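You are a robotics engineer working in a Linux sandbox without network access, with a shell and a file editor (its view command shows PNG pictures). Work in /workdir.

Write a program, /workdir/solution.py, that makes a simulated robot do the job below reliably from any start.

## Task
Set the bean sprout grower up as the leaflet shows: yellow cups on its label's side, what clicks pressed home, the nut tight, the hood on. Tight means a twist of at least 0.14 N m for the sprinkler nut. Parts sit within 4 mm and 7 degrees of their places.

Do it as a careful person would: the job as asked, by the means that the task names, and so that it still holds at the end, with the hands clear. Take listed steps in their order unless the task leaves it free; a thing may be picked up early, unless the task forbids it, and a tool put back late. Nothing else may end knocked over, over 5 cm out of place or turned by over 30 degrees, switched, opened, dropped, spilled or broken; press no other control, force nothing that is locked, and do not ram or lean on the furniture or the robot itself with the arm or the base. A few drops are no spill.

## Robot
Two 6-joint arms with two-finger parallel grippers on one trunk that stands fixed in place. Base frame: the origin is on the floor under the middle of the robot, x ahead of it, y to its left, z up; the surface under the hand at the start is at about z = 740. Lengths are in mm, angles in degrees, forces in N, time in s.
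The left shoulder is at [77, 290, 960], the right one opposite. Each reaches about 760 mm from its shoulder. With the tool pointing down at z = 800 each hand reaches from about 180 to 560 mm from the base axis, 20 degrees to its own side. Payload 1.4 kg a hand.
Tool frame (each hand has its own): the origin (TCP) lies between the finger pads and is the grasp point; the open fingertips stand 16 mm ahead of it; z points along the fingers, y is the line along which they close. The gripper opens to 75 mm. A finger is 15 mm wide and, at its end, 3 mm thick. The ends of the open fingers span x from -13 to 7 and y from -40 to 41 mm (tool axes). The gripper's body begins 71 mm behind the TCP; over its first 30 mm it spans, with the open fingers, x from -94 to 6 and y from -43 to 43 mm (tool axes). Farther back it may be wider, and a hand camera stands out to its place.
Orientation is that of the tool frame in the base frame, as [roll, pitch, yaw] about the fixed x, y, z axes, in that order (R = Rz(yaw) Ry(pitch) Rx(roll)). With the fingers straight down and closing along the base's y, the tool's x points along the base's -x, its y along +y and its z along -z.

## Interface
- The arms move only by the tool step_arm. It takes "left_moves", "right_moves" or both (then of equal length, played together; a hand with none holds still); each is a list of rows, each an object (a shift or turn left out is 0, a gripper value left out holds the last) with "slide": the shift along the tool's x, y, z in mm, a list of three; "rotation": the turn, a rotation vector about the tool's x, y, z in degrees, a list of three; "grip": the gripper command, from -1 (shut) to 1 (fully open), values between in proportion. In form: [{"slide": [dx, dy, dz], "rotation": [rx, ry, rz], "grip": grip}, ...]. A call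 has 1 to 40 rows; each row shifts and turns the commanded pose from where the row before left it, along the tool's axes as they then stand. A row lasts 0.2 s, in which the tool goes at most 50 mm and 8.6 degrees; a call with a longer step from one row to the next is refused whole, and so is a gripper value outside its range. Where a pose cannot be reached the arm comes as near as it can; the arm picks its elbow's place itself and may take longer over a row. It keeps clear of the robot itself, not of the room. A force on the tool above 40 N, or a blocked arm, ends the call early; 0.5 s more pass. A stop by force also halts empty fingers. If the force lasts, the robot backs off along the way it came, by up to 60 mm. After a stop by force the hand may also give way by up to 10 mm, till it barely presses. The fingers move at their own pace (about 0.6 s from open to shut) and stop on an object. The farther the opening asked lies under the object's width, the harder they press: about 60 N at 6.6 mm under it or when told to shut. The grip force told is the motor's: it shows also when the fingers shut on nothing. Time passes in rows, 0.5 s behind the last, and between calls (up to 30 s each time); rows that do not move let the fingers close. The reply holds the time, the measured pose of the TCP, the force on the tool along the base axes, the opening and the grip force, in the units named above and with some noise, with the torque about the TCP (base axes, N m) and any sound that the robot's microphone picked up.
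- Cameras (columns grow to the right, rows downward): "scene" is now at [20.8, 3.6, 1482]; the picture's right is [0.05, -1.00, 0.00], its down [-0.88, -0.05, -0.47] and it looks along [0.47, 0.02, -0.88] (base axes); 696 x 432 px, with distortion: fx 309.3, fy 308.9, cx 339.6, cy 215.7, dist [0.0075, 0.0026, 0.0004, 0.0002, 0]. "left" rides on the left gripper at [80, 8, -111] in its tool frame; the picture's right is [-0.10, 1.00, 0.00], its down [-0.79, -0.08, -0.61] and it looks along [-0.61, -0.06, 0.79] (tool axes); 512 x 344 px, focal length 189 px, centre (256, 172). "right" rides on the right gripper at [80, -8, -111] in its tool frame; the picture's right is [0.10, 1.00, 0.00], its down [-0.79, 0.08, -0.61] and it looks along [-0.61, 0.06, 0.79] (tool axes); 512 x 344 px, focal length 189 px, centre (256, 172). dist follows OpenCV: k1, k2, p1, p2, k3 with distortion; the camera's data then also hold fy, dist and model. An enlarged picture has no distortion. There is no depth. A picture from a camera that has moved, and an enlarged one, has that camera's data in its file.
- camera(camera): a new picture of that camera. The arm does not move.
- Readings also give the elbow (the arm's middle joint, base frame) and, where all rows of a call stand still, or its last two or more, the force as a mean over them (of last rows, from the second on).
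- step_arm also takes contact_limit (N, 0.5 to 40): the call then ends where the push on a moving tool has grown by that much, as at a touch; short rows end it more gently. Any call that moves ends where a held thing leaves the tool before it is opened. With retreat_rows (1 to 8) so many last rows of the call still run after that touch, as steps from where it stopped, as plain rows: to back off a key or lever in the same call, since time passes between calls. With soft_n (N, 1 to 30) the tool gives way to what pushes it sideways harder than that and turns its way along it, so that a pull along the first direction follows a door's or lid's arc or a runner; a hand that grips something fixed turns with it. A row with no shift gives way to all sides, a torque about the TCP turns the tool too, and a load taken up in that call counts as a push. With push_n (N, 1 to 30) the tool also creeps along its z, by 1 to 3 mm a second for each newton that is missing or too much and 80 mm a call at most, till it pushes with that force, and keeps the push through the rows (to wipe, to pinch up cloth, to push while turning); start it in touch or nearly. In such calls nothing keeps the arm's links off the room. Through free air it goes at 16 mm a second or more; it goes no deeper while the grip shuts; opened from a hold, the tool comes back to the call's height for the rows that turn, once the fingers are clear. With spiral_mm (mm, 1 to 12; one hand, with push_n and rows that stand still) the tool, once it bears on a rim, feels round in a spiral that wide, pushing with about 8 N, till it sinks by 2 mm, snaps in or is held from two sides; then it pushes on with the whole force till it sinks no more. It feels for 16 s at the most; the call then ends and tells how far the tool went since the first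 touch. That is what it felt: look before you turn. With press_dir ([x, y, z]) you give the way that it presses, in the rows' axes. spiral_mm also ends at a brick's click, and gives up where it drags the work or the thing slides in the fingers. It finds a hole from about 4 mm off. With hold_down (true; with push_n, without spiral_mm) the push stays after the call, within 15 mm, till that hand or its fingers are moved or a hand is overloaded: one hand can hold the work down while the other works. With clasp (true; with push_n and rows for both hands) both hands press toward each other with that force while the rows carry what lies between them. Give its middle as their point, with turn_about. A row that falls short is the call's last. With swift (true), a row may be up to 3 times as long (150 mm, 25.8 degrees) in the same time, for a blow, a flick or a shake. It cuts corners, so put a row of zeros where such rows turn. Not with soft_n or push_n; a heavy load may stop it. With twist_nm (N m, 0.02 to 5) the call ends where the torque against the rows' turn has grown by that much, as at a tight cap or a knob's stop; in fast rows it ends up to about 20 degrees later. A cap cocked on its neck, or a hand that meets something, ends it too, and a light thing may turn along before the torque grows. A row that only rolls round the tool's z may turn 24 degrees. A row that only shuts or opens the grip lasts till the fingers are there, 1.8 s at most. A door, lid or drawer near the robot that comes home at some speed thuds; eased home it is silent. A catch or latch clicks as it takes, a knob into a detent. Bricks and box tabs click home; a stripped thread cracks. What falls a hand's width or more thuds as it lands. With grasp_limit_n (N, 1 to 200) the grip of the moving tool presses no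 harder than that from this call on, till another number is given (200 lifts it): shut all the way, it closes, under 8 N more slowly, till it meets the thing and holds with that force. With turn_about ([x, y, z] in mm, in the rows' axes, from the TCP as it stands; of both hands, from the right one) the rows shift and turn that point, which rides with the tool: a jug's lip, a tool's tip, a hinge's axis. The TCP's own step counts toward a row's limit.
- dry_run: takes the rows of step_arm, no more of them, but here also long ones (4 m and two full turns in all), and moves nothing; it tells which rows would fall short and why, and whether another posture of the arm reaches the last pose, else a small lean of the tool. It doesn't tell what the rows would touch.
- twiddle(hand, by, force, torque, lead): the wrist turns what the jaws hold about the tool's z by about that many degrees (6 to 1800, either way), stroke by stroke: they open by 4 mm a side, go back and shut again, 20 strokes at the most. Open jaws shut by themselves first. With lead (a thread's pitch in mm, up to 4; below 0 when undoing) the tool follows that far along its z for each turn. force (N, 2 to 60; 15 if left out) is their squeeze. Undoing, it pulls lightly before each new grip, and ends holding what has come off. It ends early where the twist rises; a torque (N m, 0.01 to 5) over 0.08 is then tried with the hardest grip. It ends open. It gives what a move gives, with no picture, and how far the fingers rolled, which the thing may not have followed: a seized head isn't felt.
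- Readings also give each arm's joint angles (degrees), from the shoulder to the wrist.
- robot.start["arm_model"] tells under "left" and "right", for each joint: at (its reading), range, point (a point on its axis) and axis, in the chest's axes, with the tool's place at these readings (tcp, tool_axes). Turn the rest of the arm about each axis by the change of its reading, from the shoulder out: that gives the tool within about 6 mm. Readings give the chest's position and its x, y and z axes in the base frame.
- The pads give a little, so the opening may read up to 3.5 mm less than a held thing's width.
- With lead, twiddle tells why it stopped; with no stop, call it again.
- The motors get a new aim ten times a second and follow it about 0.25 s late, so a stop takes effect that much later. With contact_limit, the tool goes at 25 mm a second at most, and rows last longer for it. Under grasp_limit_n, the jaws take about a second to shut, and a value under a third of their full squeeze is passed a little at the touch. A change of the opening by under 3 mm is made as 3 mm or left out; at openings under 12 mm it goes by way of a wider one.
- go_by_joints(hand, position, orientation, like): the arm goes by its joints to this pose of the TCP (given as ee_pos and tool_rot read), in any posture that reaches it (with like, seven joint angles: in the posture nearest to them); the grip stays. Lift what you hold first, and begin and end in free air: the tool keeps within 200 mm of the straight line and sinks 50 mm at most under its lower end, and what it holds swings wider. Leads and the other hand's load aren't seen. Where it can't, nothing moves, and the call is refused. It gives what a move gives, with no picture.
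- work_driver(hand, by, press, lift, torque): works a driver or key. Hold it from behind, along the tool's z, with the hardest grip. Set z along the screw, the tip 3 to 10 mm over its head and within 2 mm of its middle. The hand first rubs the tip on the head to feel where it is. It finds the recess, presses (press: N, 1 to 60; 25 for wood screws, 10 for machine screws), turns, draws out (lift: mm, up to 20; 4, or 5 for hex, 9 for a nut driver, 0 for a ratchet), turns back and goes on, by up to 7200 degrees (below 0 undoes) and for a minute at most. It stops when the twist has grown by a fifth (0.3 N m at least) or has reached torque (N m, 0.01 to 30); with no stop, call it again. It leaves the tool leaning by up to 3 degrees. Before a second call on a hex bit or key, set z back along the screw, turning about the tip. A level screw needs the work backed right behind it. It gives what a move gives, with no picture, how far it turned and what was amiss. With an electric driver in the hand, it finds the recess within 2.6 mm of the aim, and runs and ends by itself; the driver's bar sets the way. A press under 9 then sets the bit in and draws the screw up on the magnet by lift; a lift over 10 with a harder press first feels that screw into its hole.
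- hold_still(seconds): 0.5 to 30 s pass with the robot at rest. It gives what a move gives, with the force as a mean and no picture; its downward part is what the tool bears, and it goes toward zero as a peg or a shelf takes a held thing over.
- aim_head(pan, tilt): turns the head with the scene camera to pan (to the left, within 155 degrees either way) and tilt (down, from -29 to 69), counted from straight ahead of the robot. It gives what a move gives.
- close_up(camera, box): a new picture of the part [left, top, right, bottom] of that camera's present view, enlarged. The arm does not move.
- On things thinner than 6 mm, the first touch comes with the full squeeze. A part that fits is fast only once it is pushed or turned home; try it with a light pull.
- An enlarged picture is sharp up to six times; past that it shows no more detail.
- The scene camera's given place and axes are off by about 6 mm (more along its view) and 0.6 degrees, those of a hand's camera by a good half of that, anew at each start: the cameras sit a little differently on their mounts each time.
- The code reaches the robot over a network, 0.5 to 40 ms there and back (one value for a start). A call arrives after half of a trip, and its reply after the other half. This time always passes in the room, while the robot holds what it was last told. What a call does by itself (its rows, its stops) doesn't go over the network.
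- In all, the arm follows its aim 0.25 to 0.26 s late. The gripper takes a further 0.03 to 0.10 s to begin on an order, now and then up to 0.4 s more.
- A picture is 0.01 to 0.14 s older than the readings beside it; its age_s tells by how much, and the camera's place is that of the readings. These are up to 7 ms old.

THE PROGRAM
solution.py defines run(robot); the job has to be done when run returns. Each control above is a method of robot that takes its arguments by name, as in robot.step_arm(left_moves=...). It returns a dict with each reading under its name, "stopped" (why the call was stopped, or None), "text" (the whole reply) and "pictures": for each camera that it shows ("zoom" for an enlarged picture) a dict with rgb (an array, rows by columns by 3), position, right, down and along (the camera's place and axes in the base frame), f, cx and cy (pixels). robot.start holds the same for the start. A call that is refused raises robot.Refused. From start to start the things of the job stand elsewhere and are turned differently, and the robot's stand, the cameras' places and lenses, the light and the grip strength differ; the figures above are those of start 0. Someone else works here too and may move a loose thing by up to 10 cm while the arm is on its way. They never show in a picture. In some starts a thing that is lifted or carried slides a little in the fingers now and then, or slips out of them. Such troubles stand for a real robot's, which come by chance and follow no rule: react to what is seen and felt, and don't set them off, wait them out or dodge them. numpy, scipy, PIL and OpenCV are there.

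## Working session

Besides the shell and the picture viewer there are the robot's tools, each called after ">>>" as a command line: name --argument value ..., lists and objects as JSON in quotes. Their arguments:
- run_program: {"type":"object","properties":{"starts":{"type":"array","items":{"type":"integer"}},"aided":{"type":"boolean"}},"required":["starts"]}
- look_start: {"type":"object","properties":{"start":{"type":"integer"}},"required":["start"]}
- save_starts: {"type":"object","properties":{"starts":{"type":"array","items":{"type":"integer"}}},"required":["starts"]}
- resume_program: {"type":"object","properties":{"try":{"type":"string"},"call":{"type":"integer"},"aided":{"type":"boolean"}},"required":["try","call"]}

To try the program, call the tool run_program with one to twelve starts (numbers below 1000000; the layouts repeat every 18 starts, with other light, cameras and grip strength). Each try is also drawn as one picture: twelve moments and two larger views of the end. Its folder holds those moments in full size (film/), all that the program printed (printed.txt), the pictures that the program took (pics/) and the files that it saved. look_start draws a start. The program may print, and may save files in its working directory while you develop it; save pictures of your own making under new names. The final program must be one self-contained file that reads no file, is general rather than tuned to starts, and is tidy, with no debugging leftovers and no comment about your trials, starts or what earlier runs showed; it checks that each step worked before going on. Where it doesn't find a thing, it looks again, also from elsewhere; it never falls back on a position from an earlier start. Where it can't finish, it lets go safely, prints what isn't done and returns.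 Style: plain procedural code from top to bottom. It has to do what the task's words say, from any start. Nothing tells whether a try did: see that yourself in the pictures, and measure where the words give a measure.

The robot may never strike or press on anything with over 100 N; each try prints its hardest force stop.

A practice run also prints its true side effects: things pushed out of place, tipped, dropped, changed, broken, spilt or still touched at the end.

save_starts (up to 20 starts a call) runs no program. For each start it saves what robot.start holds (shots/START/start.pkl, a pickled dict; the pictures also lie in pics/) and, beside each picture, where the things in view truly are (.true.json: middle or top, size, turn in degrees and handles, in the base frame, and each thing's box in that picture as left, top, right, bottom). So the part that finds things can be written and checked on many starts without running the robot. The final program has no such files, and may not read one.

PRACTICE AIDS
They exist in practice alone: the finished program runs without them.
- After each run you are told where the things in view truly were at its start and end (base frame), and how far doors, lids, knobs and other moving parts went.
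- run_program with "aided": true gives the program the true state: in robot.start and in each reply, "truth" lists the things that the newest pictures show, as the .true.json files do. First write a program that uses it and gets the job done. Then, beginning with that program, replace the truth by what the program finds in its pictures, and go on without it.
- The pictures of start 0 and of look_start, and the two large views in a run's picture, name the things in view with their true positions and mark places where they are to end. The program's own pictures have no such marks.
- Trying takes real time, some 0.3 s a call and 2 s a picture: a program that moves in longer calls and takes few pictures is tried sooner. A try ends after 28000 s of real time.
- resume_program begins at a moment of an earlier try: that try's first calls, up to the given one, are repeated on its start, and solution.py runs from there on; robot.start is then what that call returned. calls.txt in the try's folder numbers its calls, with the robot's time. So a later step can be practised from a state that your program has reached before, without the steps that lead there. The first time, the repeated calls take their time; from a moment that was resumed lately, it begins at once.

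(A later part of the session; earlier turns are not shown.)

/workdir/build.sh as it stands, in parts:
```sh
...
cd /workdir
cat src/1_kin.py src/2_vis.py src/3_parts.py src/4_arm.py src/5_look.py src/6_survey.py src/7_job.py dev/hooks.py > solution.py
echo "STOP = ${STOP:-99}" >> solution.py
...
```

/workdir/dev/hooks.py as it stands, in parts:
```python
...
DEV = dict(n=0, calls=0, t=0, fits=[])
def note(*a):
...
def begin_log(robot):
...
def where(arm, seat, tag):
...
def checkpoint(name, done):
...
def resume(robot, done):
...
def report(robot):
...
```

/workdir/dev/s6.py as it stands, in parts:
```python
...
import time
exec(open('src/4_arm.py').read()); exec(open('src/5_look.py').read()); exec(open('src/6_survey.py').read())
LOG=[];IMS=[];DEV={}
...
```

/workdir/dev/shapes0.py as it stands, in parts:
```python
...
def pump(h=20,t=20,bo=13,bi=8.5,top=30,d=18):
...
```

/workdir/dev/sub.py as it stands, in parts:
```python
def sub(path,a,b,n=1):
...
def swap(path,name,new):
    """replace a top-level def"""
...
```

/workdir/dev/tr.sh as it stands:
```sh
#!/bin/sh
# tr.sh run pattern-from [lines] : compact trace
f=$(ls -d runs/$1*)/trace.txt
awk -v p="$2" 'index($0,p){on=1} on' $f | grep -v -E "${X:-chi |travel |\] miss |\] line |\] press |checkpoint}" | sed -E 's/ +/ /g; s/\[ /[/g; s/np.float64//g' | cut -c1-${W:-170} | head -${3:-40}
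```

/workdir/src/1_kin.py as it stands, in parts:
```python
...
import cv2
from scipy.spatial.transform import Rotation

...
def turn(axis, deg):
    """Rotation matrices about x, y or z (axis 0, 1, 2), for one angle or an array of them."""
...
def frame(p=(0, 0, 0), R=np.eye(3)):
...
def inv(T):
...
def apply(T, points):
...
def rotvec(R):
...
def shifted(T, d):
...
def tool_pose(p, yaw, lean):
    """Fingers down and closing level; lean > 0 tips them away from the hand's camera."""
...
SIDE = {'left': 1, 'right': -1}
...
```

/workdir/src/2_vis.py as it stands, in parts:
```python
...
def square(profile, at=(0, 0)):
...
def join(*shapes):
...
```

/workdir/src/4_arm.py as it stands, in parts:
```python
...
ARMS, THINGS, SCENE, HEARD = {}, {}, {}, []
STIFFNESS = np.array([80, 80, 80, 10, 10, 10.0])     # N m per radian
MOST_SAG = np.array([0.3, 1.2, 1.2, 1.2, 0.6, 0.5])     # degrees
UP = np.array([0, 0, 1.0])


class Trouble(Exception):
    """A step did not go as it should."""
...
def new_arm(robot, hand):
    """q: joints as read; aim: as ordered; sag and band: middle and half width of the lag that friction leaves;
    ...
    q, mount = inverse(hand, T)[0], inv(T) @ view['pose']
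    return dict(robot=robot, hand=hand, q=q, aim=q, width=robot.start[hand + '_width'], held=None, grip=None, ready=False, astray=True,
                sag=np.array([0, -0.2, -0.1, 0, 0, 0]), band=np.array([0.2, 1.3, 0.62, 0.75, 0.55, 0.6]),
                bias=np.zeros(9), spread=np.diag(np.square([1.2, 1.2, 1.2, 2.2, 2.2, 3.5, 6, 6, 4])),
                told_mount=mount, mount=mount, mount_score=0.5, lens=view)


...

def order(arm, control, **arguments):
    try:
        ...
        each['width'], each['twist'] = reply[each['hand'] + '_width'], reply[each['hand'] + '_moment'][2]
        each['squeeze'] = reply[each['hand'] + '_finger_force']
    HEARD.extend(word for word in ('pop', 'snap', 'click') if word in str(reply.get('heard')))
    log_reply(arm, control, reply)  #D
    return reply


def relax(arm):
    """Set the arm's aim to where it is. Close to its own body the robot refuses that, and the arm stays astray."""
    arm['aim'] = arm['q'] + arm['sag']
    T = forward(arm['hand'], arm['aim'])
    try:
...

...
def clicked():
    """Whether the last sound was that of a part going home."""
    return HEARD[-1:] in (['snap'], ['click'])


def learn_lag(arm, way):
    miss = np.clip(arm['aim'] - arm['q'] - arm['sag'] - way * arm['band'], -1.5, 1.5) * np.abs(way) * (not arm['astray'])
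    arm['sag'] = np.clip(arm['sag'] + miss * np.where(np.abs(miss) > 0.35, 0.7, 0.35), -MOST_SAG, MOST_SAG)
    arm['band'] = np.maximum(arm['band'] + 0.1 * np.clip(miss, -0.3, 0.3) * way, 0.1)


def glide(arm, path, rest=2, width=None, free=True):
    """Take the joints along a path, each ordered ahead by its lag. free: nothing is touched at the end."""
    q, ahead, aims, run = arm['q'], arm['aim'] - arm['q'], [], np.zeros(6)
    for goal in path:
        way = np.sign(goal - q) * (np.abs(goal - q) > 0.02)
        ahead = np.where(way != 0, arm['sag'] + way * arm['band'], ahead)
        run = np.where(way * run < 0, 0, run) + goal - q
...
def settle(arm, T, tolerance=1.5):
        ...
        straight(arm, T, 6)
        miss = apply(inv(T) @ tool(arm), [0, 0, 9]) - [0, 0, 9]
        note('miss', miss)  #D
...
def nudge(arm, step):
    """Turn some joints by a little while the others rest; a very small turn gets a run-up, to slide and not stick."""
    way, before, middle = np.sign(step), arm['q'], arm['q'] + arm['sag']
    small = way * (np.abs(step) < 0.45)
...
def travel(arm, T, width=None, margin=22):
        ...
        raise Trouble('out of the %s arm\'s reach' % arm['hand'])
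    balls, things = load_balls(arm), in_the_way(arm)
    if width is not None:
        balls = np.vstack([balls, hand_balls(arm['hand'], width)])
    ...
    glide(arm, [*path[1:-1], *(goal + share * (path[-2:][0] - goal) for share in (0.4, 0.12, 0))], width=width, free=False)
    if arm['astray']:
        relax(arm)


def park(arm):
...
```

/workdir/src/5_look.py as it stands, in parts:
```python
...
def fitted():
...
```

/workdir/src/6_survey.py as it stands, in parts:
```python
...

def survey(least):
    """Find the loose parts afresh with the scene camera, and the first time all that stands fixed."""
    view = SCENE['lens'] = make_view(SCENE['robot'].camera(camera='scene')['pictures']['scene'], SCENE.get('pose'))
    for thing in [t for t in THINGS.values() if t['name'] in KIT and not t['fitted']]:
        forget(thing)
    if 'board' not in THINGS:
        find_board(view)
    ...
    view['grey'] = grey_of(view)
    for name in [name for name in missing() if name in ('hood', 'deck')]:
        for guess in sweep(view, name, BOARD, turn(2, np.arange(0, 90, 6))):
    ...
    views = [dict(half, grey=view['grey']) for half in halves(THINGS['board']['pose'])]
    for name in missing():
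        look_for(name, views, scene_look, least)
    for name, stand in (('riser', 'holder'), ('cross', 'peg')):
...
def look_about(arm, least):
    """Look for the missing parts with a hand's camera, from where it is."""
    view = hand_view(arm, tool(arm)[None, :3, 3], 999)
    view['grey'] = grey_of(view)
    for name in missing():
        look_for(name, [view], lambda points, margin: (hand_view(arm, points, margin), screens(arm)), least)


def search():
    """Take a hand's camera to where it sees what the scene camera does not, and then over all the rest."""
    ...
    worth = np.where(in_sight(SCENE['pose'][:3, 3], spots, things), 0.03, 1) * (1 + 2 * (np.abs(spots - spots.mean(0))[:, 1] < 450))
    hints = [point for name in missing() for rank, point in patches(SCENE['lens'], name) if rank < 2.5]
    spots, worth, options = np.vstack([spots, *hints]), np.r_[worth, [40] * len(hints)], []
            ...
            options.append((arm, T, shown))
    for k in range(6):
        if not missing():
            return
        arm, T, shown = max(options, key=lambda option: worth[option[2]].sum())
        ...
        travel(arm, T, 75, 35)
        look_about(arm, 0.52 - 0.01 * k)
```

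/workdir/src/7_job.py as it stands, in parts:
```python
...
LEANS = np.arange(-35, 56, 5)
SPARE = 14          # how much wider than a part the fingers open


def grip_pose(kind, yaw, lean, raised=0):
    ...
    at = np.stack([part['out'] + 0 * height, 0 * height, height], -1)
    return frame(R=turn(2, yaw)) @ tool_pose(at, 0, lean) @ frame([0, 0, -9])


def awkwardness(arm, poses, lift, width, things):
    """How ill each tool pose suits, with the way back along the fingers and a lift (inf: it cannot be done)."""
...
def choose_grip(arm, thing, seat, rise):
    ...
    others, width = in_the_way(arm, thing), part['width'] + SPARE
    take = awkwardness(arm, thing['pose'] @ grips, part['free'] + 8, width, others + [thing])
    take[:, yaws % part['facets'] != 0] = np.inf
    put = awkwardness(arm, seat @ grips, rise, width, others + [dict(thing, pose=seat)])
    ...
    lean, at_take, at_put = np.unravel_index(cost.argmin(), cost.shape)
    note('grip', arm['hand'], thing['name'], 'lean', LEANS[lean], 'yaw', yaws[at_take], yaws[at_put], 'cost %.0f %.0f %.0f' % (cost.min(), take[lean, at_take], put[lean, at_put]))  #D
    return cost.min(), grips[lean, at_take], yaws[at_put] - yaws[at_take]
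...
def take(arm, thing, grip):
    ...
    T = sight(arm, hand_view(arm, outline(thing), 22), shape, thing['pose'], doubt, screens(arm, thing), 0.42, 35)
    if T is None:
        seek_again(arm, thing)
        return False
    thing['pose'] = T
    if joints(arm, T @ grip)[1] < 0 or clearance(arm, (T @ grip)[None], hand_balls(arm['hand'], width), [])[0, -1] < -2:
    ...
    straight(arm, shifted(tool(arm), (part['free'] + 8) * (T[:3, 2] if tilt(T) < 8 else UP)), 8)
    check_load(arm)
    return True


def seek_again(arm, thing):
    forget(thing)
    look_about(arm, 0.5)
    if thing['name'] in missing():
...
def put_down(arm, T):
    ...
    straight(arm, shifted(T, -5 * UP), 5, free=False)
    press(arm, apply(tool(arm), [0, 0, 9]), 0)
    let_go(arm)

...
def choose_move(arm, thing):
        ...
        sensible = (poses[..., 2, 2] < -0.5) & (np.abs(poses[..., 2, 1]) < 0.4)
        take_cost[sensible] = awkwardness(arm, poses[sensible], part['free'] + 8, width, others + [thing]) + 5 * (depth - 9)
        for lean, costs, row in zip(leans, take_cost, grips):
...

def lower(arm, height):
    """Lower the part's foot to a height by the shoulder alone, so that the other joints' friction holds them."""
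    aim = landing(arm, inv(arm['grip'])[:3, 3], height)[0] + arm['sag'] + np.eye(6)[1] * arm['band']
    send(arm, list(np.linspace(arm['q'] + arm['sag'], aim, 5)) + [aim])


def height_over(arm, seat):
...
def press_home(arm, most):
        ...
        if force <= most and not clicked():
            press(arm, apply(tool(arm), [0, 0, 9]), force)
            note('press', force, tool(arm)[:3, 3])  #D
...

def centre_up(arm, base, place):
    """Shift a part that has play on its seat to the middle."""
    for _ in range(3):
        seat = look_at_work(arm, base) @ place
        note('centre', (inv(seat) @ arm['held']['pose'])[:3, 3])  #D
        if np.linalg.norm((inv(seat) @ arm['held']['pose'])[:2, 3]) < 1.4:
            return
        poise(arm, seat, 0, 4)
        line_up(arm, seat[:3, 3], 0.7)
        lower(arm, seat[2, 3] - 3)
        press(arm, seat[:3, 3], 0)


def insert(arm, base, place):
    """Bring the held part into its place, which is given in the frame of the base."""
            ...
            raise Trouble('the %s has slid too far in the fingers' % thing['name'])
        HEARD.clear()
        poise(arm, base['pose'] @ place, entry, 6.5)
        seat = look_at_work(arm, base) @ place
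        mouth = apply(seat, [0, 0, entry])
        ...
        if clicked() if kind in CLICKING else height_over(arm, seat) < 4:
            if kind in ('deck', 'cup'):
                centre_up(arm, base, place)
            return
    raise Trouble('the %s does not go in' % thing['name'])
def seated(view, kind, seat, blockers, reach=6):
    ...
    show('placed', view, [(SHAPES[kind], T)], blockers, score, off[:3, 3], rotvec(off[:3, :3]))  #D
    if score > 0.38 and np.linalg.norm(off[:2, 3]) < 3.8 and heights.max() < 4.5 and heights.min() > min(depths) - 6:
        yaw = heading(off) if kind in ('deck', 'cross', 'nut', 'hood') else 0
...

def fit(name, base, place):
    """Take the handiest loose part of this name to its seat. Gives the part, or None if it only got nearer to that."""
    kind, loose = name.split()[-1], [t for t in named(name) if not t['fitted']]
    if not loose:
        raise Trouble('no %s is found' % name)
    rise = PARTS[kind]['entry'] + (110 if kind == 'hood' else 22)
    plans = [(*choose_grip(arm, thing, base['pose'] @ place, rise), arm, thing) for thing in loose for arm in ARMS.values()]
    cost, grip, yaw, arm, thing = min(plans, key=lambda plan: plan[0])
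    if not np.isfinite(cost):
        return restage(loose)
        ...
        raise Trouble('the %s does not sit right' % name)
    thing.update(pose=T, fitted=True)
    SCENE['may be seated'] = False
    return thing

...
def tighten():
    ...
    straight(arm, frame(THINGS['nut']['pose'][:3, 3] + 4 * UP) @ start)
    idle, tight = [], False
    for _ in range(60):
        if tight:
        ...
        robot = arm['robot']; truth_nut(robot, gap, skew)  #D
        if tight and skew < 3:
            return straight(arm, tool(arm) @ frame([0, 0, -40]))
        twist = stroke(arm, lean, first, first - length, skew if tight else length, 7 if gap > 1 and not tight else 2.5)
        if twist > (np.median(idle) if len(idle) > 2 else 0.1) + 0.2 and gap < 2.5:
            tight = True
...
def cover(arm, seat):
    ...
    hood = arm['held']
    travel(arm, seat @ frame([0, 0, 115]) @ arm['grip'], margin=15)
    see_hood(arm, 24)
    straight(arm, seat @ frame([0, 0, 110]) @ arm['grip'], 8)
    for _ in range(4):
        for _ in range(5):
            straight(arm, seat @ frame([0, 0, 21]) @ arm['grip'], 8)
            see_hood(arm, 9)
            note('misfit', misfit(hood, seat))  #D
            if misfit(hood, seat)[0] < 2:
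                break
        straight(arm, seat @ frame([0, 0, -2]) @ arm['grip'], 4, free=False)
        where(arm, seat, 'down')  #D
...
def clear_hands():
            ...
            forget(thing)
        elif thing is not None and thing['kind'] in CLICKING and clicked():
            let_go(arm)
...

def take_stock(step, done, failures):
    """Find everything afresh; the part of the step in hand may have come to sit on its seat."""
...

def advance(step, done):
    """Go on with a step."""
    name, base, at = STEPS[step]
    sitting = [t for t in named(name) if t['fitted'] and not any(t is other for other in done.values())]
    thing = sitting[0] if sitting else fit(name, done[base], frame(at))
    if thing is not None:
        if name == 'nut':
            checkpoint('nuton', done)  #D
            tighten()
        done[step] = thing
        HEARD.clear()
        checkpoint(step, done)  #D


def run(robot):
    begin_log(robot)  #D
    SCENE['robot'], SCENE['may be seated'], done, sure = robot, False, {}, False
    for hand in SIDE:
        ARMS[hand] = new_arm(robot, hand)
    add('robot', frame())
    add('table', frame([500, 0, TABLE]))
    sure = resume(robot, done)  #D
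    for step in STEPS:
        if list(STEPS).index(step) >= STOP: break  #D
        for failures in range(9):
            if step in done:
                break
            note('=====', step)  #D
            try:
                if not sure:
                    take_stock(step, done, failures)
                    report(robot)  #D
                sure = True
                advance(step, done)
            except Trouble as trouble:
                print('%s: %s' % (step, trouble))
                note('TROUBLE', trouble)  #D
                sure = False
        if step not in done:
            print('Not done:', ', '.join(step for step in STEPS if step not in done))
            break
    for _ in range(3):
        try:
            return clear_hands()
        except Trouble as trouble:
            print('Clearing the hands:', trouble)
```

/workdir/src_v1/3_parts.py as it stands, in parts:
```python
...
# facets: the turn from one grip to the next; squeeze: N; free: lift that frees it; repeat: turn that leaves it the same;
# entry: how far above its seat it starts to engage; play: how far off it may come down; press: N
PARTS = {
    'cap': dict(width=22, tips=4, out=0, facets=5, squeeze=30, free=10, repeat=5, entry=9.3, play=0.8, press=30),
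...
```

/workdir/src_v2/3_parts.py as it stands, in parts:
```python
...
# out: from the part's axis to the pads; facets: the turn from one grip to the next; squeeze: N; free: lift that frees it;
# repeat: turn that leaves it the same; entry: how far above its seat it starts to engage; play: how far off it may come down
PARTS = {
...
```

View /tmp/m.png

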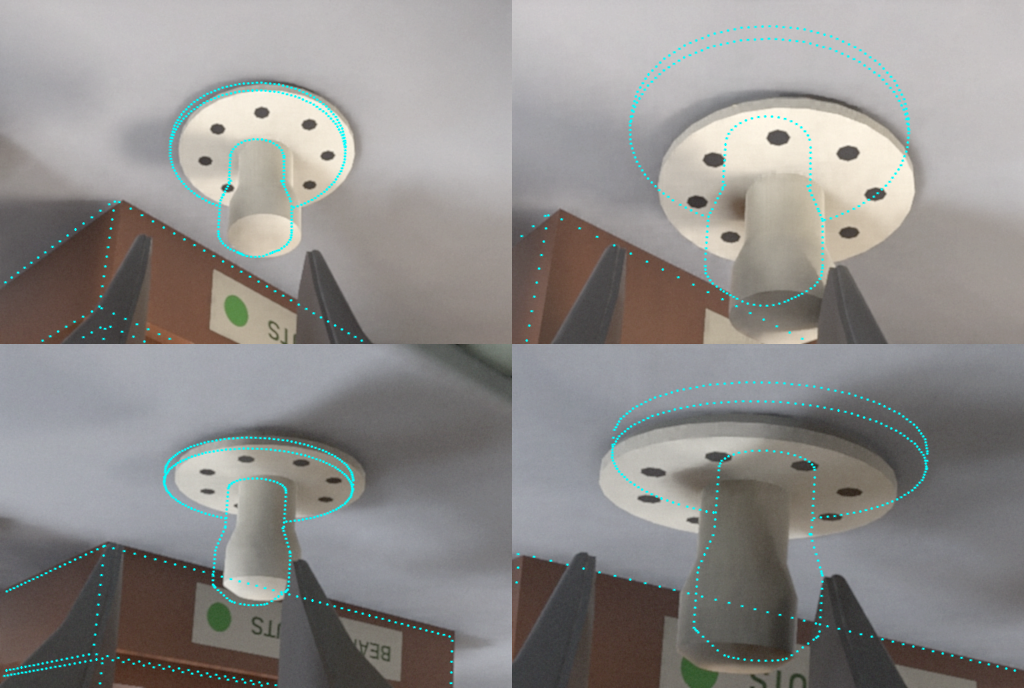

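```bash
cd /workdir; for s in 24 31; do  X="chi |\] press |checkpoint|stock|scenetank|grip .*inf|sight|load|\] line" W=140 dev/tr.sh 040_start$s "===== near right cup" 26 | awk '/===== far left w/{exit} 1'; done; grep -c "stays astray" runs/040*/printed.txt | tr '\n' ' '
```

```text
[295 451s] ===== near right cup
[295 451s] grip left yellow cup lean 40 yaw 300 355 cost 72 27 32
[295 451s] grip right yellow cup lean 25 yaw 20 30 cost 52 25 27
[295 451s] travel left [230. 480. 1020.] len 544 lack 0.0
[296 458s] travel right [384.76 -165.72 834.46] len 399 lack 0.0
[299 466s] miss [9.23 -7.77 8.36]
[300 467s] miss [2.51 -6.55 0.03]
[301 468s] miss [1.02 -6.08 -0.07]
[302 470s] miss [-2. -6.97 -0.3 ]
[303 470s] v130 near 0.80 [1.62 -0.88 0.84] [-0.72 -5.36 -5.86]
[304 471s] miss [4.92 -5.08 3.42]
[305 473s] miss [1.2 -4.89 0.99]
[306 474s] miss [-0.38 -4.39 -0.06]
[307 475s] miss [1.87 -4.67 1.81]
[308 476s] width 53.3
[310 478s] travel right [532.09 -41.32 862.04] len 237 lack 0.0
[316 486s] v136 base 0.61 [0.3 0.23 0.24] [-0.25 -0.2 -0.1 ] [0.19 0.11 0.24 0.15 0.15 0.07]
[329 510s] lowered [-0.69 -3.48 1.99] [9.42 4.1 0.35] F [-6.4, -2.2, 0.8] w 53.3
[330 512s] down [2.08 -2.17 -1.3 ] [0.77 0.09 -0.04] F [4.4, 1.6, 0.7] w 53.3
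[332 514s] eased [2.91 -4.6 -1.94] [0.98 0.29 -0.22] F [1.4, 0.7, 1.7] w 53.3
[334 514s] v139 base 0.36 [0.96 1.14 -0.31] [-0.26 0.36 0.85] [0.37 0.2 0.25 0.26 0.28 0.12]
[334 514s] centre [0.3 -2.51 0.84]
[340 523s] v142 base 0.35 [-0.99 1.89 1.08] [0.12 0.25 -0.06] [0.37 0.19 0.3 0.24 0.23 0.12]
[340 523s] centre [3.22 -4.08 -0.75]
[357 550s] v145 base 0.65 [0.55 -0.46 -0.17] [0. 0.1 0.96] [0.17 0.16 0.23 0.16 0.13 0.09]
[357 550s] centre [1.33 -0.15 4.47]
[271 427s] ===== near right cup
[271 427s] grip left yellow cup lean 20 yaw 265 260 cost 76 47 29
[271 427s] grip right yellow cup lean 20 yaw 50 35 cost 51 25 25
[271 427s] travel left [230. 480. 1020.] len 479 lack 0.0
[272 434s] travel right [243.25 -158.77 836.36] len 392 lack 0.0
[275 441s] miss [5.27 -5.05 3.99]
[276 443s] miss [-2.24 -4.24 -1.84]
[277 444s] miss [7.14 -2.32 2.78]
[278 445s] miss [-1.12 -1.23 -1.02]
[279 445s] v118 near 0.78 [-0.14 0.4 0.91] [-1.01 -1.69 -6.25]
[280 447s] miss [3.8 -0.43 2.24]
[281 448s] miss [0.9 -1.38 -1.91]
[282 449s] miss [5.13 1. 2.99]
[283 450s] miss [-0.7 -1.19 -1.2 ]
[284 452s] width 52.8
[286 454s] travel right [387.07 -29.51 866.57] len 279 lack 0.0
[292 462s] v124 base 0.61 [0.47 1.11 -0.9 ] [0.01 -0.05 0.03] [0.19 0.13 0.27 0.18 0.19 0.07]
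[305 484s] lowered [1.21 -3.22 2.83] [3.62 6.55 -1.66] F [-3.2, -0.5, 1.4] w 52.8
[306 486s] down [3.01 -1.52 0.15] [0.13 0.06 -0.63] F [2.4, 2.2, 0.8] w 52.8
[308 489s] eased [4.93 -2.72 -0.29] [0.11 0.19 -0.89] F [-2.7, -0.8, 1.7] w 52.8
[310 489s] v127 base 0.58 [-0.11 -0.65 0.21] [0.06 0.04 0.1 ] [0.22 0.16 0.24 0.24 0.17 0.14]
[310 489s] centre [1.97 -0.19 0.3 ]
[327 516s] v130 base 0.58 [0.55 0.15 -0.45] [-0.12 0.02 0.25] [0.19 0.18 0.24 0.23 0.18 0.11]
[327 516s] centre [1.33 0.71 2.29]
[332 523s] v133 base 0.61 [0.12 0.11 -0.3 ] [-0.12 -0.02 -0.06] [0.2 0.19 0.25 0.26 0.19 0.12]
[332 523s] centre [2.05 -0.41 0.72]
runs/040_start20/printed.txt:0 runs/040_start21/printed.txt:0 runs/040_start22/printed.txt:0 runs/040_start24/printed.txt:0 runs/040_start26/printed.txt:0 runs/040_start28/printed.txt:0 runs/040_start30/printed.txt:0 runs/040_start31/printed.txt:0 runs/040_start32/printed.txt:0 runs/040_start33/printed.txt:0 runs/040_start34/printed.txt:0 runs/040_start35/printed.txt:0 
```

```bash
cd /workdir; cat > /tmp/a.py <<'E'
import re,sys,glob
for d in sorted(glob.glob('runs/040_start*')):
    relax=[int(l.split()[0]) for l in open(d+'/calls.txt') if 'go_by_joints' in l]
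    out=[];step='';hand='';first=True
    for l in open(d+'/trace.txt'):
        n=int(l[1:].split()[0])
        if '=====' in l: step=''.join(w[0] for w in l.split('=====')[1].split())
        m=re.search(r'travel (\w+) \[([^\]]*)\]',l)
        if m and '1020.' not in m.group(2): hand=m.group(1)[0]; first=True
        m=re.search(r'\] miss \[([^\]]*)\]',l)
        if m and first and step!='n':
            v=[float(x) for x in m.group(1).split()]; first=False
            while relax and relax[0]<n: out.append('R%d'%relax.pop(0))
            out.append('%s%s:%d,%d'%(hand.upper(),step,round(v[0]),round(v[1])))
    print(d[-2:],' '.join(out))
E
python3 /tmp/a.py
```

```text
20 R2 R5 Rdc:5,0 Rdc:3,-1 Lp:1,2 Ld:2,1 Lr:1,2 R235 Lflc:2,0 Rfrc:5,-3 Lnlc:2,0 Rnrc:5,-3 Rflw:2,-3 Rfrw:0,-2 Lnlw:-2,-1 Lnrw:2,2 Lnrw:3,-2 Rc:0,-1 R556 R559 Rh:4,0
21 R2 R5 Rdc:-1,0 Rdc:3,-1 Lp:3,0 Ld:4,0 Lr:1,-2 R325 Lflc:2,0 R347 Rflc:5,0 Lfrc:0,-2 Lfrc:1,0 Lnlc:1,-1 Rnrc:4,0 Lflw:1,0
22 R2 R5 Rdc:3,-2 Lp:1,1 Ld:3,0 Lr:-1,0 R164 Lflc:3,0 Lfrc:0,0 Lnlc:2,0 Rnrc:3,-3 Lflw:4,-1 Lfrw:3,0 Lnlw:3,-3 Lnrw:0,2 R408 Lc:-7,2 R439 Lh:-3,2
24 R2 R5 Rdc:2,0 Lp:-1,-3 R91 R93 R95 Ld:1,0 Lr:5,-1 R146 Lflc:2,-1 Lfrc:-3,1 Lnlc:3,-3 Rnrc:9,-8 Lflw:3,1 Rfrw:12,-9 Rfrw:9,-8 Rfrw:8,-9 Lnlw:-1,3 Rnrw:11,-6 Rc:-5,-6 R578 R839 R841 Rh:3,-2
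26 R2 R5 Rdc:2,0 Lp:4,1 Ld:4,1 Lr:2,-1 R173 Lflc:3,0 Rfrc:2,1 Lnlc:2,0 Rnrc:-1,0 Rflw:1,-3 Lfrw:3,-1 Rnlw:2,1 Rnrw:-3,-7 Rc:3,-2
28 R2 R5 Rdc:4,0 Lp:1,2 Ld:0,1 Lr:5,0 R162 Lflc:5,0 Rfrc:5,-1 Lnlc:2,0 Rnrc:0,-3 Lflw:4,1 R349 Rfrw:0,-1 Lnlw:2,-1 Rnrw:2,0 Rc:0,-1
30 R2 R5 Rdc:2,0 Lp:2,1 Ld:2,2 Lr:0,1 R158 Rflc:3,0 Rfrc:-4,1 Lnlc:1,1 Rnrc:1,-1 Rflw:0,-2 Rfrw:1,-2 Lnlw:4,0 Rnrw:-1,-1
31 R2 R5 Rdc:4,1 Lp:3,0 Ld:4,-1 Lr:-1,1 R147 Lflc:4,-1 Rfrc:7,-5 Lnlc:1,0 Rnrc:5,-5 Lflw:1,-1 Rfrw:-5,-7 Rfrw:9,-2 Lnlw:1,-2 Rnrw:2,-1 R477 Rc:3,0 R517 R520 R531 R534 Rh:-5,1 R767 Rh:3,0 R806 R824 Rh:0,-1
32 R2 R5 Rdc:5,-2 Lp:3,0 Ld:0,0 Lr:2,-1 R160 Rflc:5,-3 Rfrc:2,-6 R243 Lnlc:0,2 Rnrc:1,1 Lflw:1,0 Rfrw:1,2 Lnlw:1,-1 Rnrw:2,1 Rc:1,1 R480 R483 Rh:4,2
33 R2 R5 Rdc:4,1 Rdc:1,1 Rdc:1,0 Lp:5,-1 Ld:1,-1 Lr:2,-1 R189 Rflc:6,-1 Lfrc:4,-1 Lfrc:3,0 Lfrc:3,1 Lfrc:3,0 Lfrc:2,1 Lfrc:2,-1 Lfrc:2,-1 Lfrc:2,0
34 R2 R5 Rdc:3,0 Lp:0,1 Lp:2,2 Ld:2,3 Lr:1,1 R213 Lflc:3,-1 Lfrc:0,1 Lnlc:0,1 Rnrc:3,-4 Lflw:4,0 Rfrw:3,-3 R398 Lnlw:3,4 Lnrw:-2,1 Rc:-1,0
35 R2 R5 Rdc:3,0 R62 R98 R122 Lp:2,-1 R171 Ld:2,0 Lr:4,0 R223 Lflc:3,-1 Lfrc:2,1 Lnlc:0,-1 Rnrc:5,-1 Lflw:3,0 Rfrw:5,-2 Lnlw:4,0 Lnrw:2,0 Rc:4,-2 R507 R510 R524 Rc:5,-2 R575 R669 R730 R733 R740 Rh:10,-2 Rh:10,-2
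```

```bash
cd /workdir; for s in 20 22 24 31 32 35; do echo "$s: $(grep -E 'stroke .* rate (2|7)' runs/040_start$s/trace.txt | tail -7 | sed -E 's/.*by ([0-9]+) rate (.).. twist ([^ ]+).*/\1\/\2:\3/' | tr '\n' ' ')"; done; cat > /tmp/a.py <<'E'
import re,sys,glob,collections
R=collections.defaultdict(list)
for d in sorted(glob.glob('runs/%s_start*'%sys.argv[1])):
    step=None;seq=''
    for l in open(d+'/trace.txt'):
        if '=====' in l or 'checkpoint' in l:
            if seq: R[step].append(d.split('start')[1]+':'+seq)
            seq=''
            if '=====' in l: step=l.split()[-1]
        m=re.search(r'\] (lowered|pushed|felt|centre) ',l)
        if m: seq+=m.group(1)[0]
        if 'TROUBLE' in l and seq: seq+='!'
for k,v in R.items(): print(k,collections.Counter(x.split(':')[1] for x in v).most_common())
E
cp /tmp/a.py dev/ins.py; python3 dev/ins.py 040
```

```text
20: 146/7:0.06 144/7:0.06 144/2:0.06 140/2:0.28 30/2:0.13 13/2:0.12 4/2:0.18 
22: 144/7:0.06 144/7:0.02 142/7:0.03 146/7:0.00 145/7:0.29 30/2:0.37 8/2:0.26 
24: 84/7:0.09 70/2:0.13 72/2:0.19 76/2:0.34 73/2:0.49 32/2:0.64 3/2:0.10 
31: 143/7:0.03 142/7:0.05 148/7:0.06 145/7:0.05 157/2:0.32 35/2:0.53 4/2:0.27 
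32: 145/7:0.10 144/7:0.10 144/7:0.08 141/7:0.06 147/2:0.27 122/2:0.44 36/2:0.45 
35: 108/7:0.07 112/7:0.10 109/7:0.05 106/7:0.09 110/2:0.28 5/2:0.12 4/2:0.09 
cap [('l', 7), ('lp', 4), ('lpf!', 1)]
pump [('l', 9), ('lp', 3)]
deck [('lc', 9), ('lpc', 1), ('lcc', 1), ('lccc', 1)]
riser [('lpf', 9), ('lf', 1), ('l', 1), ('lp', 1)]
cup [('lc', 21), ('lcc', 11), ('lccc', 9), ('lpccc', 1), ('lpcc', 1), ('lpflpcc', 1), ('lpc', 1)]
weight [('l', 31), ('lp', 3), ('lpf', 2), ('l!', 2), ('lplpf', 1), ('lpflp', 1)]
cross [('lpf', 5), ('lpff', 1), ('lpfl', 1), ('lpfflpff', 1), ('lpfflp', 1), ('lpfflpf!', 1)]
nut [('lplp', 3), ('l', 3), ('lplplplplp', 1), ('lplp!', 1), ('lplpl', 1), ('lpl', 1), ('lplplplplplp!', 1)]
hood [('ff!', 1), ('f', 1)]
```

```bash
cd /workdir; cp -r src src_v3; cat dev/sub.py; cat > /tmp/e.py <<'E'
import sys; sys.path.insert(0,'dev')
from sub import *
A='src/4_arm.py'
sub(A,"""        each['squeeze'] = reply[each['hand'] + '_finger_force']
""","""        each['squeeze'] = reply[each['hand'] + '_finger_force']
        each['astray'] |= control == 'go_by_joints' or bool(reply['stopped'])       # these reset both arms' aims
""")
sub(A,"""    bias: what the readings of the joints and the arm's place are off by, and spread its covariance.\"\"\"""",
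"""    bias: what the readings of the joints and the arm's place are off by, and spread its covariance;
    astray: the robot may be aiming elsewhere than ordered.\"\"\"""")
sub(A,"""def order(arm, control""",'''def wind_up(arm, q, point, force):
    """How far the joints' aim has to lead them to put an upward force on a point that rides with the tool."""
    return np.degrees(np.degrees(rates(arm, point, q)[2]) * force / 1000 / STIFFNESS)


def lag(arm, q, push=0):
    """The middle of the joints' lag behind their aim, while the hand bears its load and pushes down."""
    weight = 0 if arm['held'] is None else PARTS[arm['held']['kind']]['weight']
    return arm['sag'] + wind_up(arm, q, apply(tool(arm, q), PADS), weight - push)


def order(arm, control''')
sub(A,"""UP = np.array([0, 0, 1.0])
""","""UP = np.array([0, 0, 1.0])
PADS = np.array([0, 0, 9.0])                            # the middle of the finger pads in the tool's frame
""")
sub(A,"arm['aim'] = arm['q'] + arm['sag']\n    T =","arm['aim'] = arm['q'] + lag(arm, arm['q'])\n    T =")
sub(A,"""    return HEARD[-1:] in (['snap'], ['click'])
""",'''    return HEARD[-1:] in (['snap'], ['click'])


def popped():
    """Whether the last sound was that of a part coming out."""
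    return HEARD[-1:] == ['pop']


def listen_anew():
    if clicked():
        HEARD.clear()
''')
sub(A,"""    miss = np.clip(arm['aim'] - arm['q'] - arm['sag'] - way * arm['band'], -1.5, 1.5) * np.abs(way) * (not arm['astray'])
""","""    miss = np.clip(arm['aim'] - arm['q'] - lag(arm, arm['q']) - way * arm['band'], -1.5, 1.5) * np.abs(way) * (not arm['astray'])
    log_lag(arm, way)  #D
""")
sub(A,"def glide(arm, path, rest=2, width=None, free=True):","def glide(arm, path, rest=2, width=None, free=True, push=0):")
sub(A,"ahead = np.where(way != 0, arm['sag'] + way * arm['band'], ahead)","ahead = np.where(way != 0, lag(arm, goal, push) + way * arm['band'], ahead)")
sub(A,"apply(inv(T) @ tool(arm), [0, 0, 9]) - [0, 0, 9]","apply(inv(T) @ tool(arm), PADS) - PADS")
sub(A,"np.sign(step), arm['q'], arm['q'] + arm['sag']","np.sign(step), arm['q'], arm['q'] + lag(arm, arm['q'])")
swap(A,'press','''def press(arm, force):
    """Push straight down through the pads; a force of 0 takes the push off and leaves the load to what it stands on."""
    wind = wind_up(arm, arm['q'], apply(tool(arm), PADS), -force)
    aim = arm['q'] + arm['sag'] + wind + np.clip(4 * wind, -arm['band'], arm['band'])
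    send(arm, list(np.linspace(arm['aim'], aim, 4)[1:]) + [aim], pressing=True)
''')
sub(A,"""    balls, things = load_balls(arm), in_the_way(arm)
    if width""","""    if arm['astray']:
        relax(arm)
    balls, things = load_balls(arm), in_the_way(arm)
    if width""")

P='src/3_parts.py'
s=open(P).read()
import re
s=re.sub(r"(play=[0-9.]+)\)",r"\1, weight=0)",s).replace("entry=14, play=1.0, weight=0","entry=14, play=1.0, weight=2.7")
s=s.replace("play: how far off it may come down","play: how far off it may come down;\n# weight: N")
open(P,'w').write(s)

J='src/7_job.py'
swap(J,'awkwardness','''def awkwardness(arm, poses, lift, width, things, screening=()):
    """How ill each tool pose suits, with the way back along the fingers and a lift (inf: it cannot be done).

    The screening things should not stand between the camera and the pads. Poses that were tried in vain suit less."""
    ways = [poses, poses @ frame([0, 0, -40]), shifted(poses, lift * UP)]
    q, room = joints(arm, np.array(ways))
    q, room = q[0], room.min(0)
    cost = 0.3 * np.maximum(16 - room, 0) ** 2 + (q[..., 4] / 14) ** 2 + (q[..., 5] / 35) ** 2
    for T in arm['tried']:
        cost += 50 * np.exp(-np.square((poses - T) / [0.5, 0.5, 0.5, 60]).sum((-1, -2)))
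    cost = np.where(room > 2, cost + np.maximum(-SIDE[arm['hand']] * q[..., 0] - 45, 0) ** 2 / 20, np.inf)
    able = np.isfinite(cost)
    if able.any():
        gap = np.min([clearance(arm, T[able], hand_balls(arm['hand'], width), things) for T in ways], 0)
        lines_of_sight = np.concatenate([np.linspace([*PADS, 20], [80, 0, z, 0], 12) for z in (-111, -151)])
        sight_gap = gaps(poses[able], lines_of_sight, named('robot') + [t for t in screening if t['kind'] not in ('table', 'board')])
        trouble = (np.maximum(12 - gap, 0) ** 2).sum(1) + (np.clip(-sight_gap, 0, 20) ** 2).sum(1)
        cost[able] += np.where((gap.min(1) > 0.3) & (sight_gap[:, 0] > 0), trouble, np.inf)
    return cost
''')
sub(A,"held=None, grip=None, ready=False, astray=True,\n","held=None, grip=None,\n                ready=False, astray=True, tried=[],\n")
sub(J,"part['free'] + 8, width, others + [thing])\n    take[","part['free'] + 8, width, others + [thing], others)\n    take[")
sub(J,"part['free'] + 8, width, others + [thing]) + 5","part['free'] + 8, width, others + [thing], others) + 5")
sub(J,"@ tool_pose(at, 0, lean) @ frame([0, 0, -9])","@ tool_pose(at, 0, lean) @ frame(-PADS)")
sub(J,"""    if T is None:
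        seek_again(arm, thing)
        return False
""","""    arm['tried'].append(thing['pose'] @ grip)
    if T is None:
        forget(thing)
        return False
""")
s=open(J).read()
s=re.sub(r"def seek_again.*?\n\n\n","",s,flags=re.S,count=1)
open(J,'w').write(s)
sub(J,"        seek_again(arm, thing)\n","        forget(thing)\n")
sub(J,"""    press(arm, apply(tool(arm), [0, 0, 9]), 0)
    let_go(arm)""","""    press(arm, 0)
    let_go(arm)""")
sub(J,"press(arm, apply(tool(arm), [0, 0, 9]), force)","press(arm, force)")
sub(J,"press(arm, apply(tool(arm), [0, 0, 9]), 0)","press(arm, 0)")
swap(J,'lower','''def lower(arm, height):
    """Lower the part's foot to a height by the shoulder alone, so that the other joints' friction holds them."""
    ahead = lag(arm, arm['q'])
    aim = landing(arm, inv(arm['grip'])[:3, 3], height)[0] + ahead + np.eye(6)[1] * arm['band']
    send(arm, list(np.linspace(arm['q'] + ahead, aim, 5)) + [aim])
''')
swap(J,'centre_up','''def centre_up(arm, base, place):
    """Shift a part that has play on its seat to the middle of its place in the tank."""
    for _ in range(3):
        seat, tank = look_at_work(arm, base) @ place, THINGS['tank']['pose']
        x, y, z = apply(inv(tank), seat[:3, 3])
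        seat[:3, 3] = apply(tank, [40 * round(x / 40), 40 * round(y / 40), z])
        note('centre', (inv(seat) @ arm['held']['pose'])[:3, 3], '%.1f %.1f' % (x, y))  #D
        if np.linalg.norm((inv(seat) @ arm['held']['pose'])[:2, 3]) < 1.7:
            return
        poise(arm, seat, 0, 4)
        line_up(arm, seat[:3, 3], 0.7)
        lower(arm, seat[2, 3] - 3)
        press(arm, 0)
''')
sub(J,"""    check_load(arm)
    sight_grower(arm, outline(THINGS['tank']))
    for farther""","""    check_load(arm)
    sight_grower(arm, outline(THINGS['tank']))
    arm['tried'].append(base['pose'] @ place @ arm['grip'])
    for farther""")
sub(J,"""        HEARD.clear()
        poise(""","""        listen_anew()
        poise(""")
sub(J,"""            if kind in ('deck', 'cup'):
                centre_up(arm, base, place)
""","""            if kind in ('deck', 'cup', 'weight'):
                centre_up(arm, base, place)
            seen_bias(arm, base, place)  #D
""")
sub(J,"np.linalg.norm(off[:2, 3]) < 3.8","np.linalg.norm(off[:2, 3]) < 7")
sub(J,'''def fit(name, base, place):
    """Take the handiest loose part of this name to its seat. Gives the part, or None if it only got nearer to that."""
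    kind, loose = name.split()[-1], [t for t in named(name) if not t['fitted']]
    if not loose:
        raise Trouble('no %s is found' % name)
    rise = PARTS[kind]['entry'] + (110 if kind == 'hood' else 22)
    plans = [(*choose_grip(arm, thing, base['pose'] @ place, rise), arm, thing) for thing in loose for arm in ARMS.values()]
    cost, grip, yaw, arm, thing = min(plans, key=lambda plan: plan[0])
''','''def share_out(loose, seats):
    """The plan for the first seat, where the loose parts are shared out among the seats as suits the arms best."""
    rise = HOOD_RISE if loose[0]['kind'] == 'hood' else PARTS[loose[0]['kind']]['entry'] + 22
    plans = [[min(((*choose_grip(arm, thing, seat, rise), arm, thing) for arm in ARMS.values()), key=lambda plan: plan[0])
              for thing in loose] for seat in seats[:len(loose)]]
    costs = [[min(plan[0], 1500 - 100 * k) for plan in row] for k, row in enumerate(plans)]
    return plans[0][linear_sum_assignment(costs)[1][0]]


def fit(name, places):
    """Take a loose part of this name to the first of some places, each a base and a pose in its frame.

    Gives the part, or None if it is not there yet."""
    kind, loose, (base, place) = name.split()[-1], [t for t in named(name) if not t['fitted']], places[0]
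    if not loose:
        raise Trouble('no %s is found' % name)
    cost, grip, yaw, arm, thing = share_out(loose, [each['pose'] @ at for each, at in places])
    note('plan', arm['hand'], name, 'cost %.0f' % cost, 'lean %.0f' % np.degrees(np.arccos(-grip[2, 2])), thing['pose'][:3, 3])  #D
''')
sub(J,"    note('grip', arm['hand'], thing['name']","    if thing['kind'] != 'weight' and np.isfinite(cost.min()): note('grip', arm['hand'], thing['name']")
sub('src/1_kin.py',"from scipy.spatial","from scipy.optimize import linear_sum_assignment\nfrom scipy.spatial")
sub(J,"SPARE = 14          # how much wider than a part the fingers open\n","SPARE = 14          # how much wider than a part the fingers open\nHOOD_RISE = 128     # how high over its seat the hood is carried, to clear the nut\n")

swap(J,'stroke','''def grip_nut(arm, lean, first, squeeze):
    """Grip the nut by the flats nearest to the first heading. Gives the heading of the grip."""
    nut = THINGS['nut']['pose']
    yaw = first - (first - heading(nut)) % 36
    settle(arm, frame(nut[:3, 3] + 1.2 * UP) @ grip_pose('nut', yaw, lean))
    set_fingers(arm, 0, squeeze)
    if not 23 < arm['width'] < 32:
        raise Trouble('the fingers did not close on the nut')
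    return yaw


def swing(arm, lean, start, end, rate, above, **how):
    """Turn the hand about the nut from one heading to another, by rate degrees a row."""
    yaws = np.linspace(start, end, 2 + int(abs(end - start) / rate))[1:]
    glide(arm, joints(arm, frame(THINGS['nut']['pose'][:3, 3] + above * UP) @ grip_pose('nut', yaws, lean + 0 * yaws))[0], **how)


def reseat(arm):
    """Stand the riser, which has come out of the pump, straight by the nut in the fingers, and press it home."""
    nut = THINGS['nut']
    arm['held'], arm['grip'] = nut, inv(nut['pose']) @ tool(arm)
    for lift in (0, 2, 4, 2, 4):
        if popped():
            tank = look_at_work(arm, THINGS['tank'])
            axis = apply(tank, [0, 0, apply(inv(tank), nut['pose'][:3, 3])[2] + lift])
            note('reseat', axis - nut['pose'][:3, 3], rotvec(levelled(nut['pose'], 0)[:3, :3].T @ nut['pose'][:3, :3]), true_lean())  #D
            straight(arm, frame(axis, turn(2, heading(nut['pose']))) @ arm['grip'], 3, free=False)
            press_home(arm, 25)
    arm['held'] = None
    if popped():
        raise Trouble('the riser has come out of the pump')


def stroke(arm, lean, first, end, most, rate):
    """Turn the nut on, with a light push that keeps it in the thread and the riser in the pump. Gives the last twist."""
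    yaw = grip_nut(arm, lean, first, 25 if rate > 4 else 50)
    end = yaw if popped() else max(end, yaw - most)
    if probe(arm): end = yaw  #D
    swing(arm, lean, yaw, end, rate, 1.2, rest=0, free=False, push=4)
    twist = arm['twist']
    note('stroke %.0f by %.0f rate %.1f twist %.2f w %.1f' % (yaw, yaw - end, rate, twist, arm['width']), DEV['reply'][arm['hand'] + '_wrist_force'], 'off', (tool(arm) @ inv(grip_pose('nut', end, lean)))[:3, 3] - THINGS['nut']['pose'][:3, 3] - 1.2 * UP)  #D
    send(arm, [arm['aim']] * 4)
    press(arm, 0)
    if popped():
        THINGS['nut']['pose'] = THINGS['nut']['pose'] @ frame(R=turn(2, end - yaw))
        reseat(arm)
    set_fingers(arm, NUT_OPEN)
    swing(arm, lean, end, first - 18, 7, 3)
    return twist
''')
sub(J,"+ 0.2 and gap < 2.5:","+ 0.22 and gap < 2.5:")
sub(J,"if tight and skew < 3:","if tight and skew < 3 and not popped():")
sub(J,"""    idle, tight = [], False
""","""    listen_anew()
    idle, tight = [], False
""")
sub(J,"""        twist = stroke(arm""","""        listen_anew()
        twist = stroke(arm""")
sub(J,"""    listen_anew()
    idle, tight = [], False
""","""    idle, tight = [], False
""")
sub(J,"""    travel(arm, seat @ frame([0, 0, 115]) @ arm['grip'], margin=15)
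    see_hood(arm, 24)
    straight(arm, seat @ frame([0, 0, 110]) @ arm['grip'], 8)
""","""    arm['tried'].append(seat @ arm['grip'])
    travel(arm, seat @ frame([0, 0, HOOD_RISE]) @ arm['grip'], margin=30)
    see_hood(arm, 24)
    straight(arm, seat @ frame([0, 0, HOOD_RISE - 15]) @ arm['grip'], 8)
""")
sub(J,"seat @ frame([0, 0, 21]) @ arm['grip'], 8)","seat @ frame([0, 0, 24]) @ arm['grip'], 8)")
sub(J,"""        HEARD.clear()
        press_home(arm, 10)
""","""        listen_anew()
        press_home(arm, 10)
""")
sub(J,"""            note('misfit', misfit(hood, seat))  #D
            if misfit""","""            note('misfit', misfit(hood, seat))  #D
            if popped():
                raise Trouble('the hood has knocked the riser out')
            if misfit""")
sub(J,"""        elif thing is not None and thing['kind'] in CLICKING and clicked():""","""        elif thing is not None and (thing['fitted'] or thing['kind'] in CLICKING and clicked()):""")
swap(J,'take_stock','''def take_stock(step, done, tries):
    """Find the parts for a step afresh; the one in hand may have come to sit on its seat."""
    name, base, at = STEPS[step]
    kind, least = name.split()[-1], 0.52 - 0.01 * tries
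    clear_hands()
    for thing in named(name):
        if not any(thing is other for other in done.values()):
            SCENE['may be seated'] |= thing['fitted']
            forget(thing)
    if SCENE['may be seated'] and (kind not in CLICKING or clicked()):
        view, blockers = dict(grower_view(None), grey=SCENE['lens']['grey']), faces_of(fitted())
        T = seated(view, kind, done[base]['pose'] @ frame(at), blockers)
        if T is not None and (kind == 'hood' or standing_out(view, name, SHAPES[kind], T, blockers) > 0.15):
            add(name, T)['fitted'] = True
    if 'tank' not in done:
        order(ARMS['left'], 'aim_head', pan=0, tilt=56)
    survey([name] if 'tank' in done else KIT, least)
    done['tank'] = THINGS['tank']
    for arm in ARMS.values():
        if not arm['ready']:
            get_bearings(arm)
    if name in missing():
        search(name, least)
    SCENE['may be seated'] &= name in missing()
''')
swap(J,'advance','''def advance(step, done):
    """Go on with a step."""
    name = STEPS[step][0]
    places = [(done[base], frame(at)) for other, (part, base, at) in STEPS.items() if part == name and other not in done]
    sitting = [t for t in named(name) if t['fitted'] and not any(t is other for other in done.values())]
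    thing = sitting[0] if sitting else fit(name, places)
    if thing is not None:
        if name == 'nut':
            checkpoint('nuton', done)  #D
            tighten()
        done[step], SCENE['may be seated'] = thing, False
        listen_anew()
        for arm in ARMS.values():
            arm['tried'].clear()
        checkpoint(step, done)  #D
''')
swap(J,'run','''def run(robot):
    begin_log(robot)  #D
    SCENE['robot'], SCENE['may be seated'], done, sure = robot, False, {}, False
    for hand in SIDE:
        ARMS[hand] = new_arm(robot, hand)
    add('robot', frame())
    add('table', frame([500, 0, TABLE]))
    sure = resume(robot, done)  #D
    left, tries = list(STEPS), dict.fromkeys(STEPS, 0)
    while left and tries[left[0]] < 12:
        step = left[0]
        note('=====', step)  #D
        try:
            if not sure or STEPS[step][0] in missing():
                take_stock(step, done, tries[step])
                report(robot)  #D
            sure = True
            advance(step, done)
        except Trouble as trouble:
            print('%s: %s' % (step, trouble))
            note('TROUBLE', trouble)  #D
            sure = False
        tries[step] += 1
        if popped() and 'hood' not in done:
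            done.pop('nut', None)       # that step presses the riser home again
        left = [step for step in STEPS if step not in done]
    if left:
        print('Not done:', ', '.join(left))
    for _ in range(3):
        try:
            return clear_hands()
        except Trouble as trouble:
            print('Clearing the hands:', trouble)
''')
sub(J,"""    thing.update(pose=T, fitted=True)
    SCENE['may be seated'] = False
""","""    thing.update(pose=T, fitted=True)
""")

S='src/6_survey.py'
sub(S,'''def survey(least):
    """Find the loose parts afresh with the scene camera, and the first time all that stands fixed."""''','''def survey(names, least):
    """Find the missing parts of these names with the scene camera, and the first time all that stands fixed."""''')
sub(S,"""    for thing in [t for t in THINGS.values() if t['name'] in KIT and not t['fitted']]:
        forget(thing)
""","")
sub(S,"""    for name in [name for name in missing() if name in ('hood', 'deck')]:""","""    for name in [name for name in missing() if name in names and name in ('hood', 'deck')]:""")
sub(S,"""    for name in missing():
        look_for(name, views, scene_look, least)""","""    for name in names:
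        look_for(name, views, scene_look, least)""")
s=open(S).read()
s=re.sub(r"def look_about.*?\n\n\n","",s,flags=re.S,count=1)
open(S,'w').write(s)
sub(S,"def search():","def search(name, least):")
sub(S,"hints = [point for name in missing() for rank","hints = [point for rank")
sub(S,"        if not missing():\n","        if name not in missing():\n")
sub(S,"""        look_about(arm, 0.52 - 0.01 * k)
""","""        view = hand_view(arm, tool(arm)[None, :3, 3], 999)
        view['grey'] = grey_of(view)
        look_for(name, [view], lambda points, margin: (hand_view(arm, points, margin), screens(arm)), least)
""")
sub(S,"    for k in range(6):\n","    for _ in range(6):\n")
E
python3 /tmp/e.py && grep -n "HEARD.clear\|look_about\|seek_again\|\[0, 0, 9\]" src/*.py; cat src/2_vis.py | sed -n '/^def fits/,$p'
```

```text
def sub(path,a,b,n=1):
    s=open(path).read(); assert a in s,(path,a); open(path,'w').write(s.replace(a,b) if n==0 else s.replace(a,b,n))
def swap(path,name,new):
    """replace a top-level def"""
    import re
    s=open(path).read(); m=re.search(r'^def %s\(.*?(?=^\S|\Z)'%name,s,re.S|re.M)
    m=re.search(r'^def %s\([^\n]*\n(?:(?:[ \t][^\n]*)?\n)*'%name,s,re.M); assert m,name
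    open(path,'w').write(s[:m.start()]+(new.strip('\n')+'\n\n\n' if new.strip() else '')+s[m.end():])
src/4_arm.py:131:        HEARD.clear()
src/5_look.py:125:    thing, pads = arm['held'], frame([0, 0, 9])
def fits(view, shape, guesses, reach, doubt, blockers=None, keep=3, blur=4):
    """The fits that start from the likeliest of the guesses."""
    found = sorted((slide(view, shape, T, reach, blur, blockers) for T in guesses), key=lambda r: -r[1])
    return [refine([view], shape, T, doubt, blockers, (2 * blur, 2 * blur, 6, 4, 3, 3, 2, 2), count=250) for T, _ in found[:keep]]


def locate(view, shape, guesses, reach, doubt, blockers=None, keep=3, blur=4):
    """The best of these fits and of the one from the first guess as it stands."""
    unmoved = refine([view], shape, guesses[0], doubt, blockers, (8, 6, 4, 3, 3, 2, 2), count=250)
    return max(fits(view, shape, guesses, reach, doubt, blockers, keep, blur) + [unmoved], key=lambda r: r[1])
```

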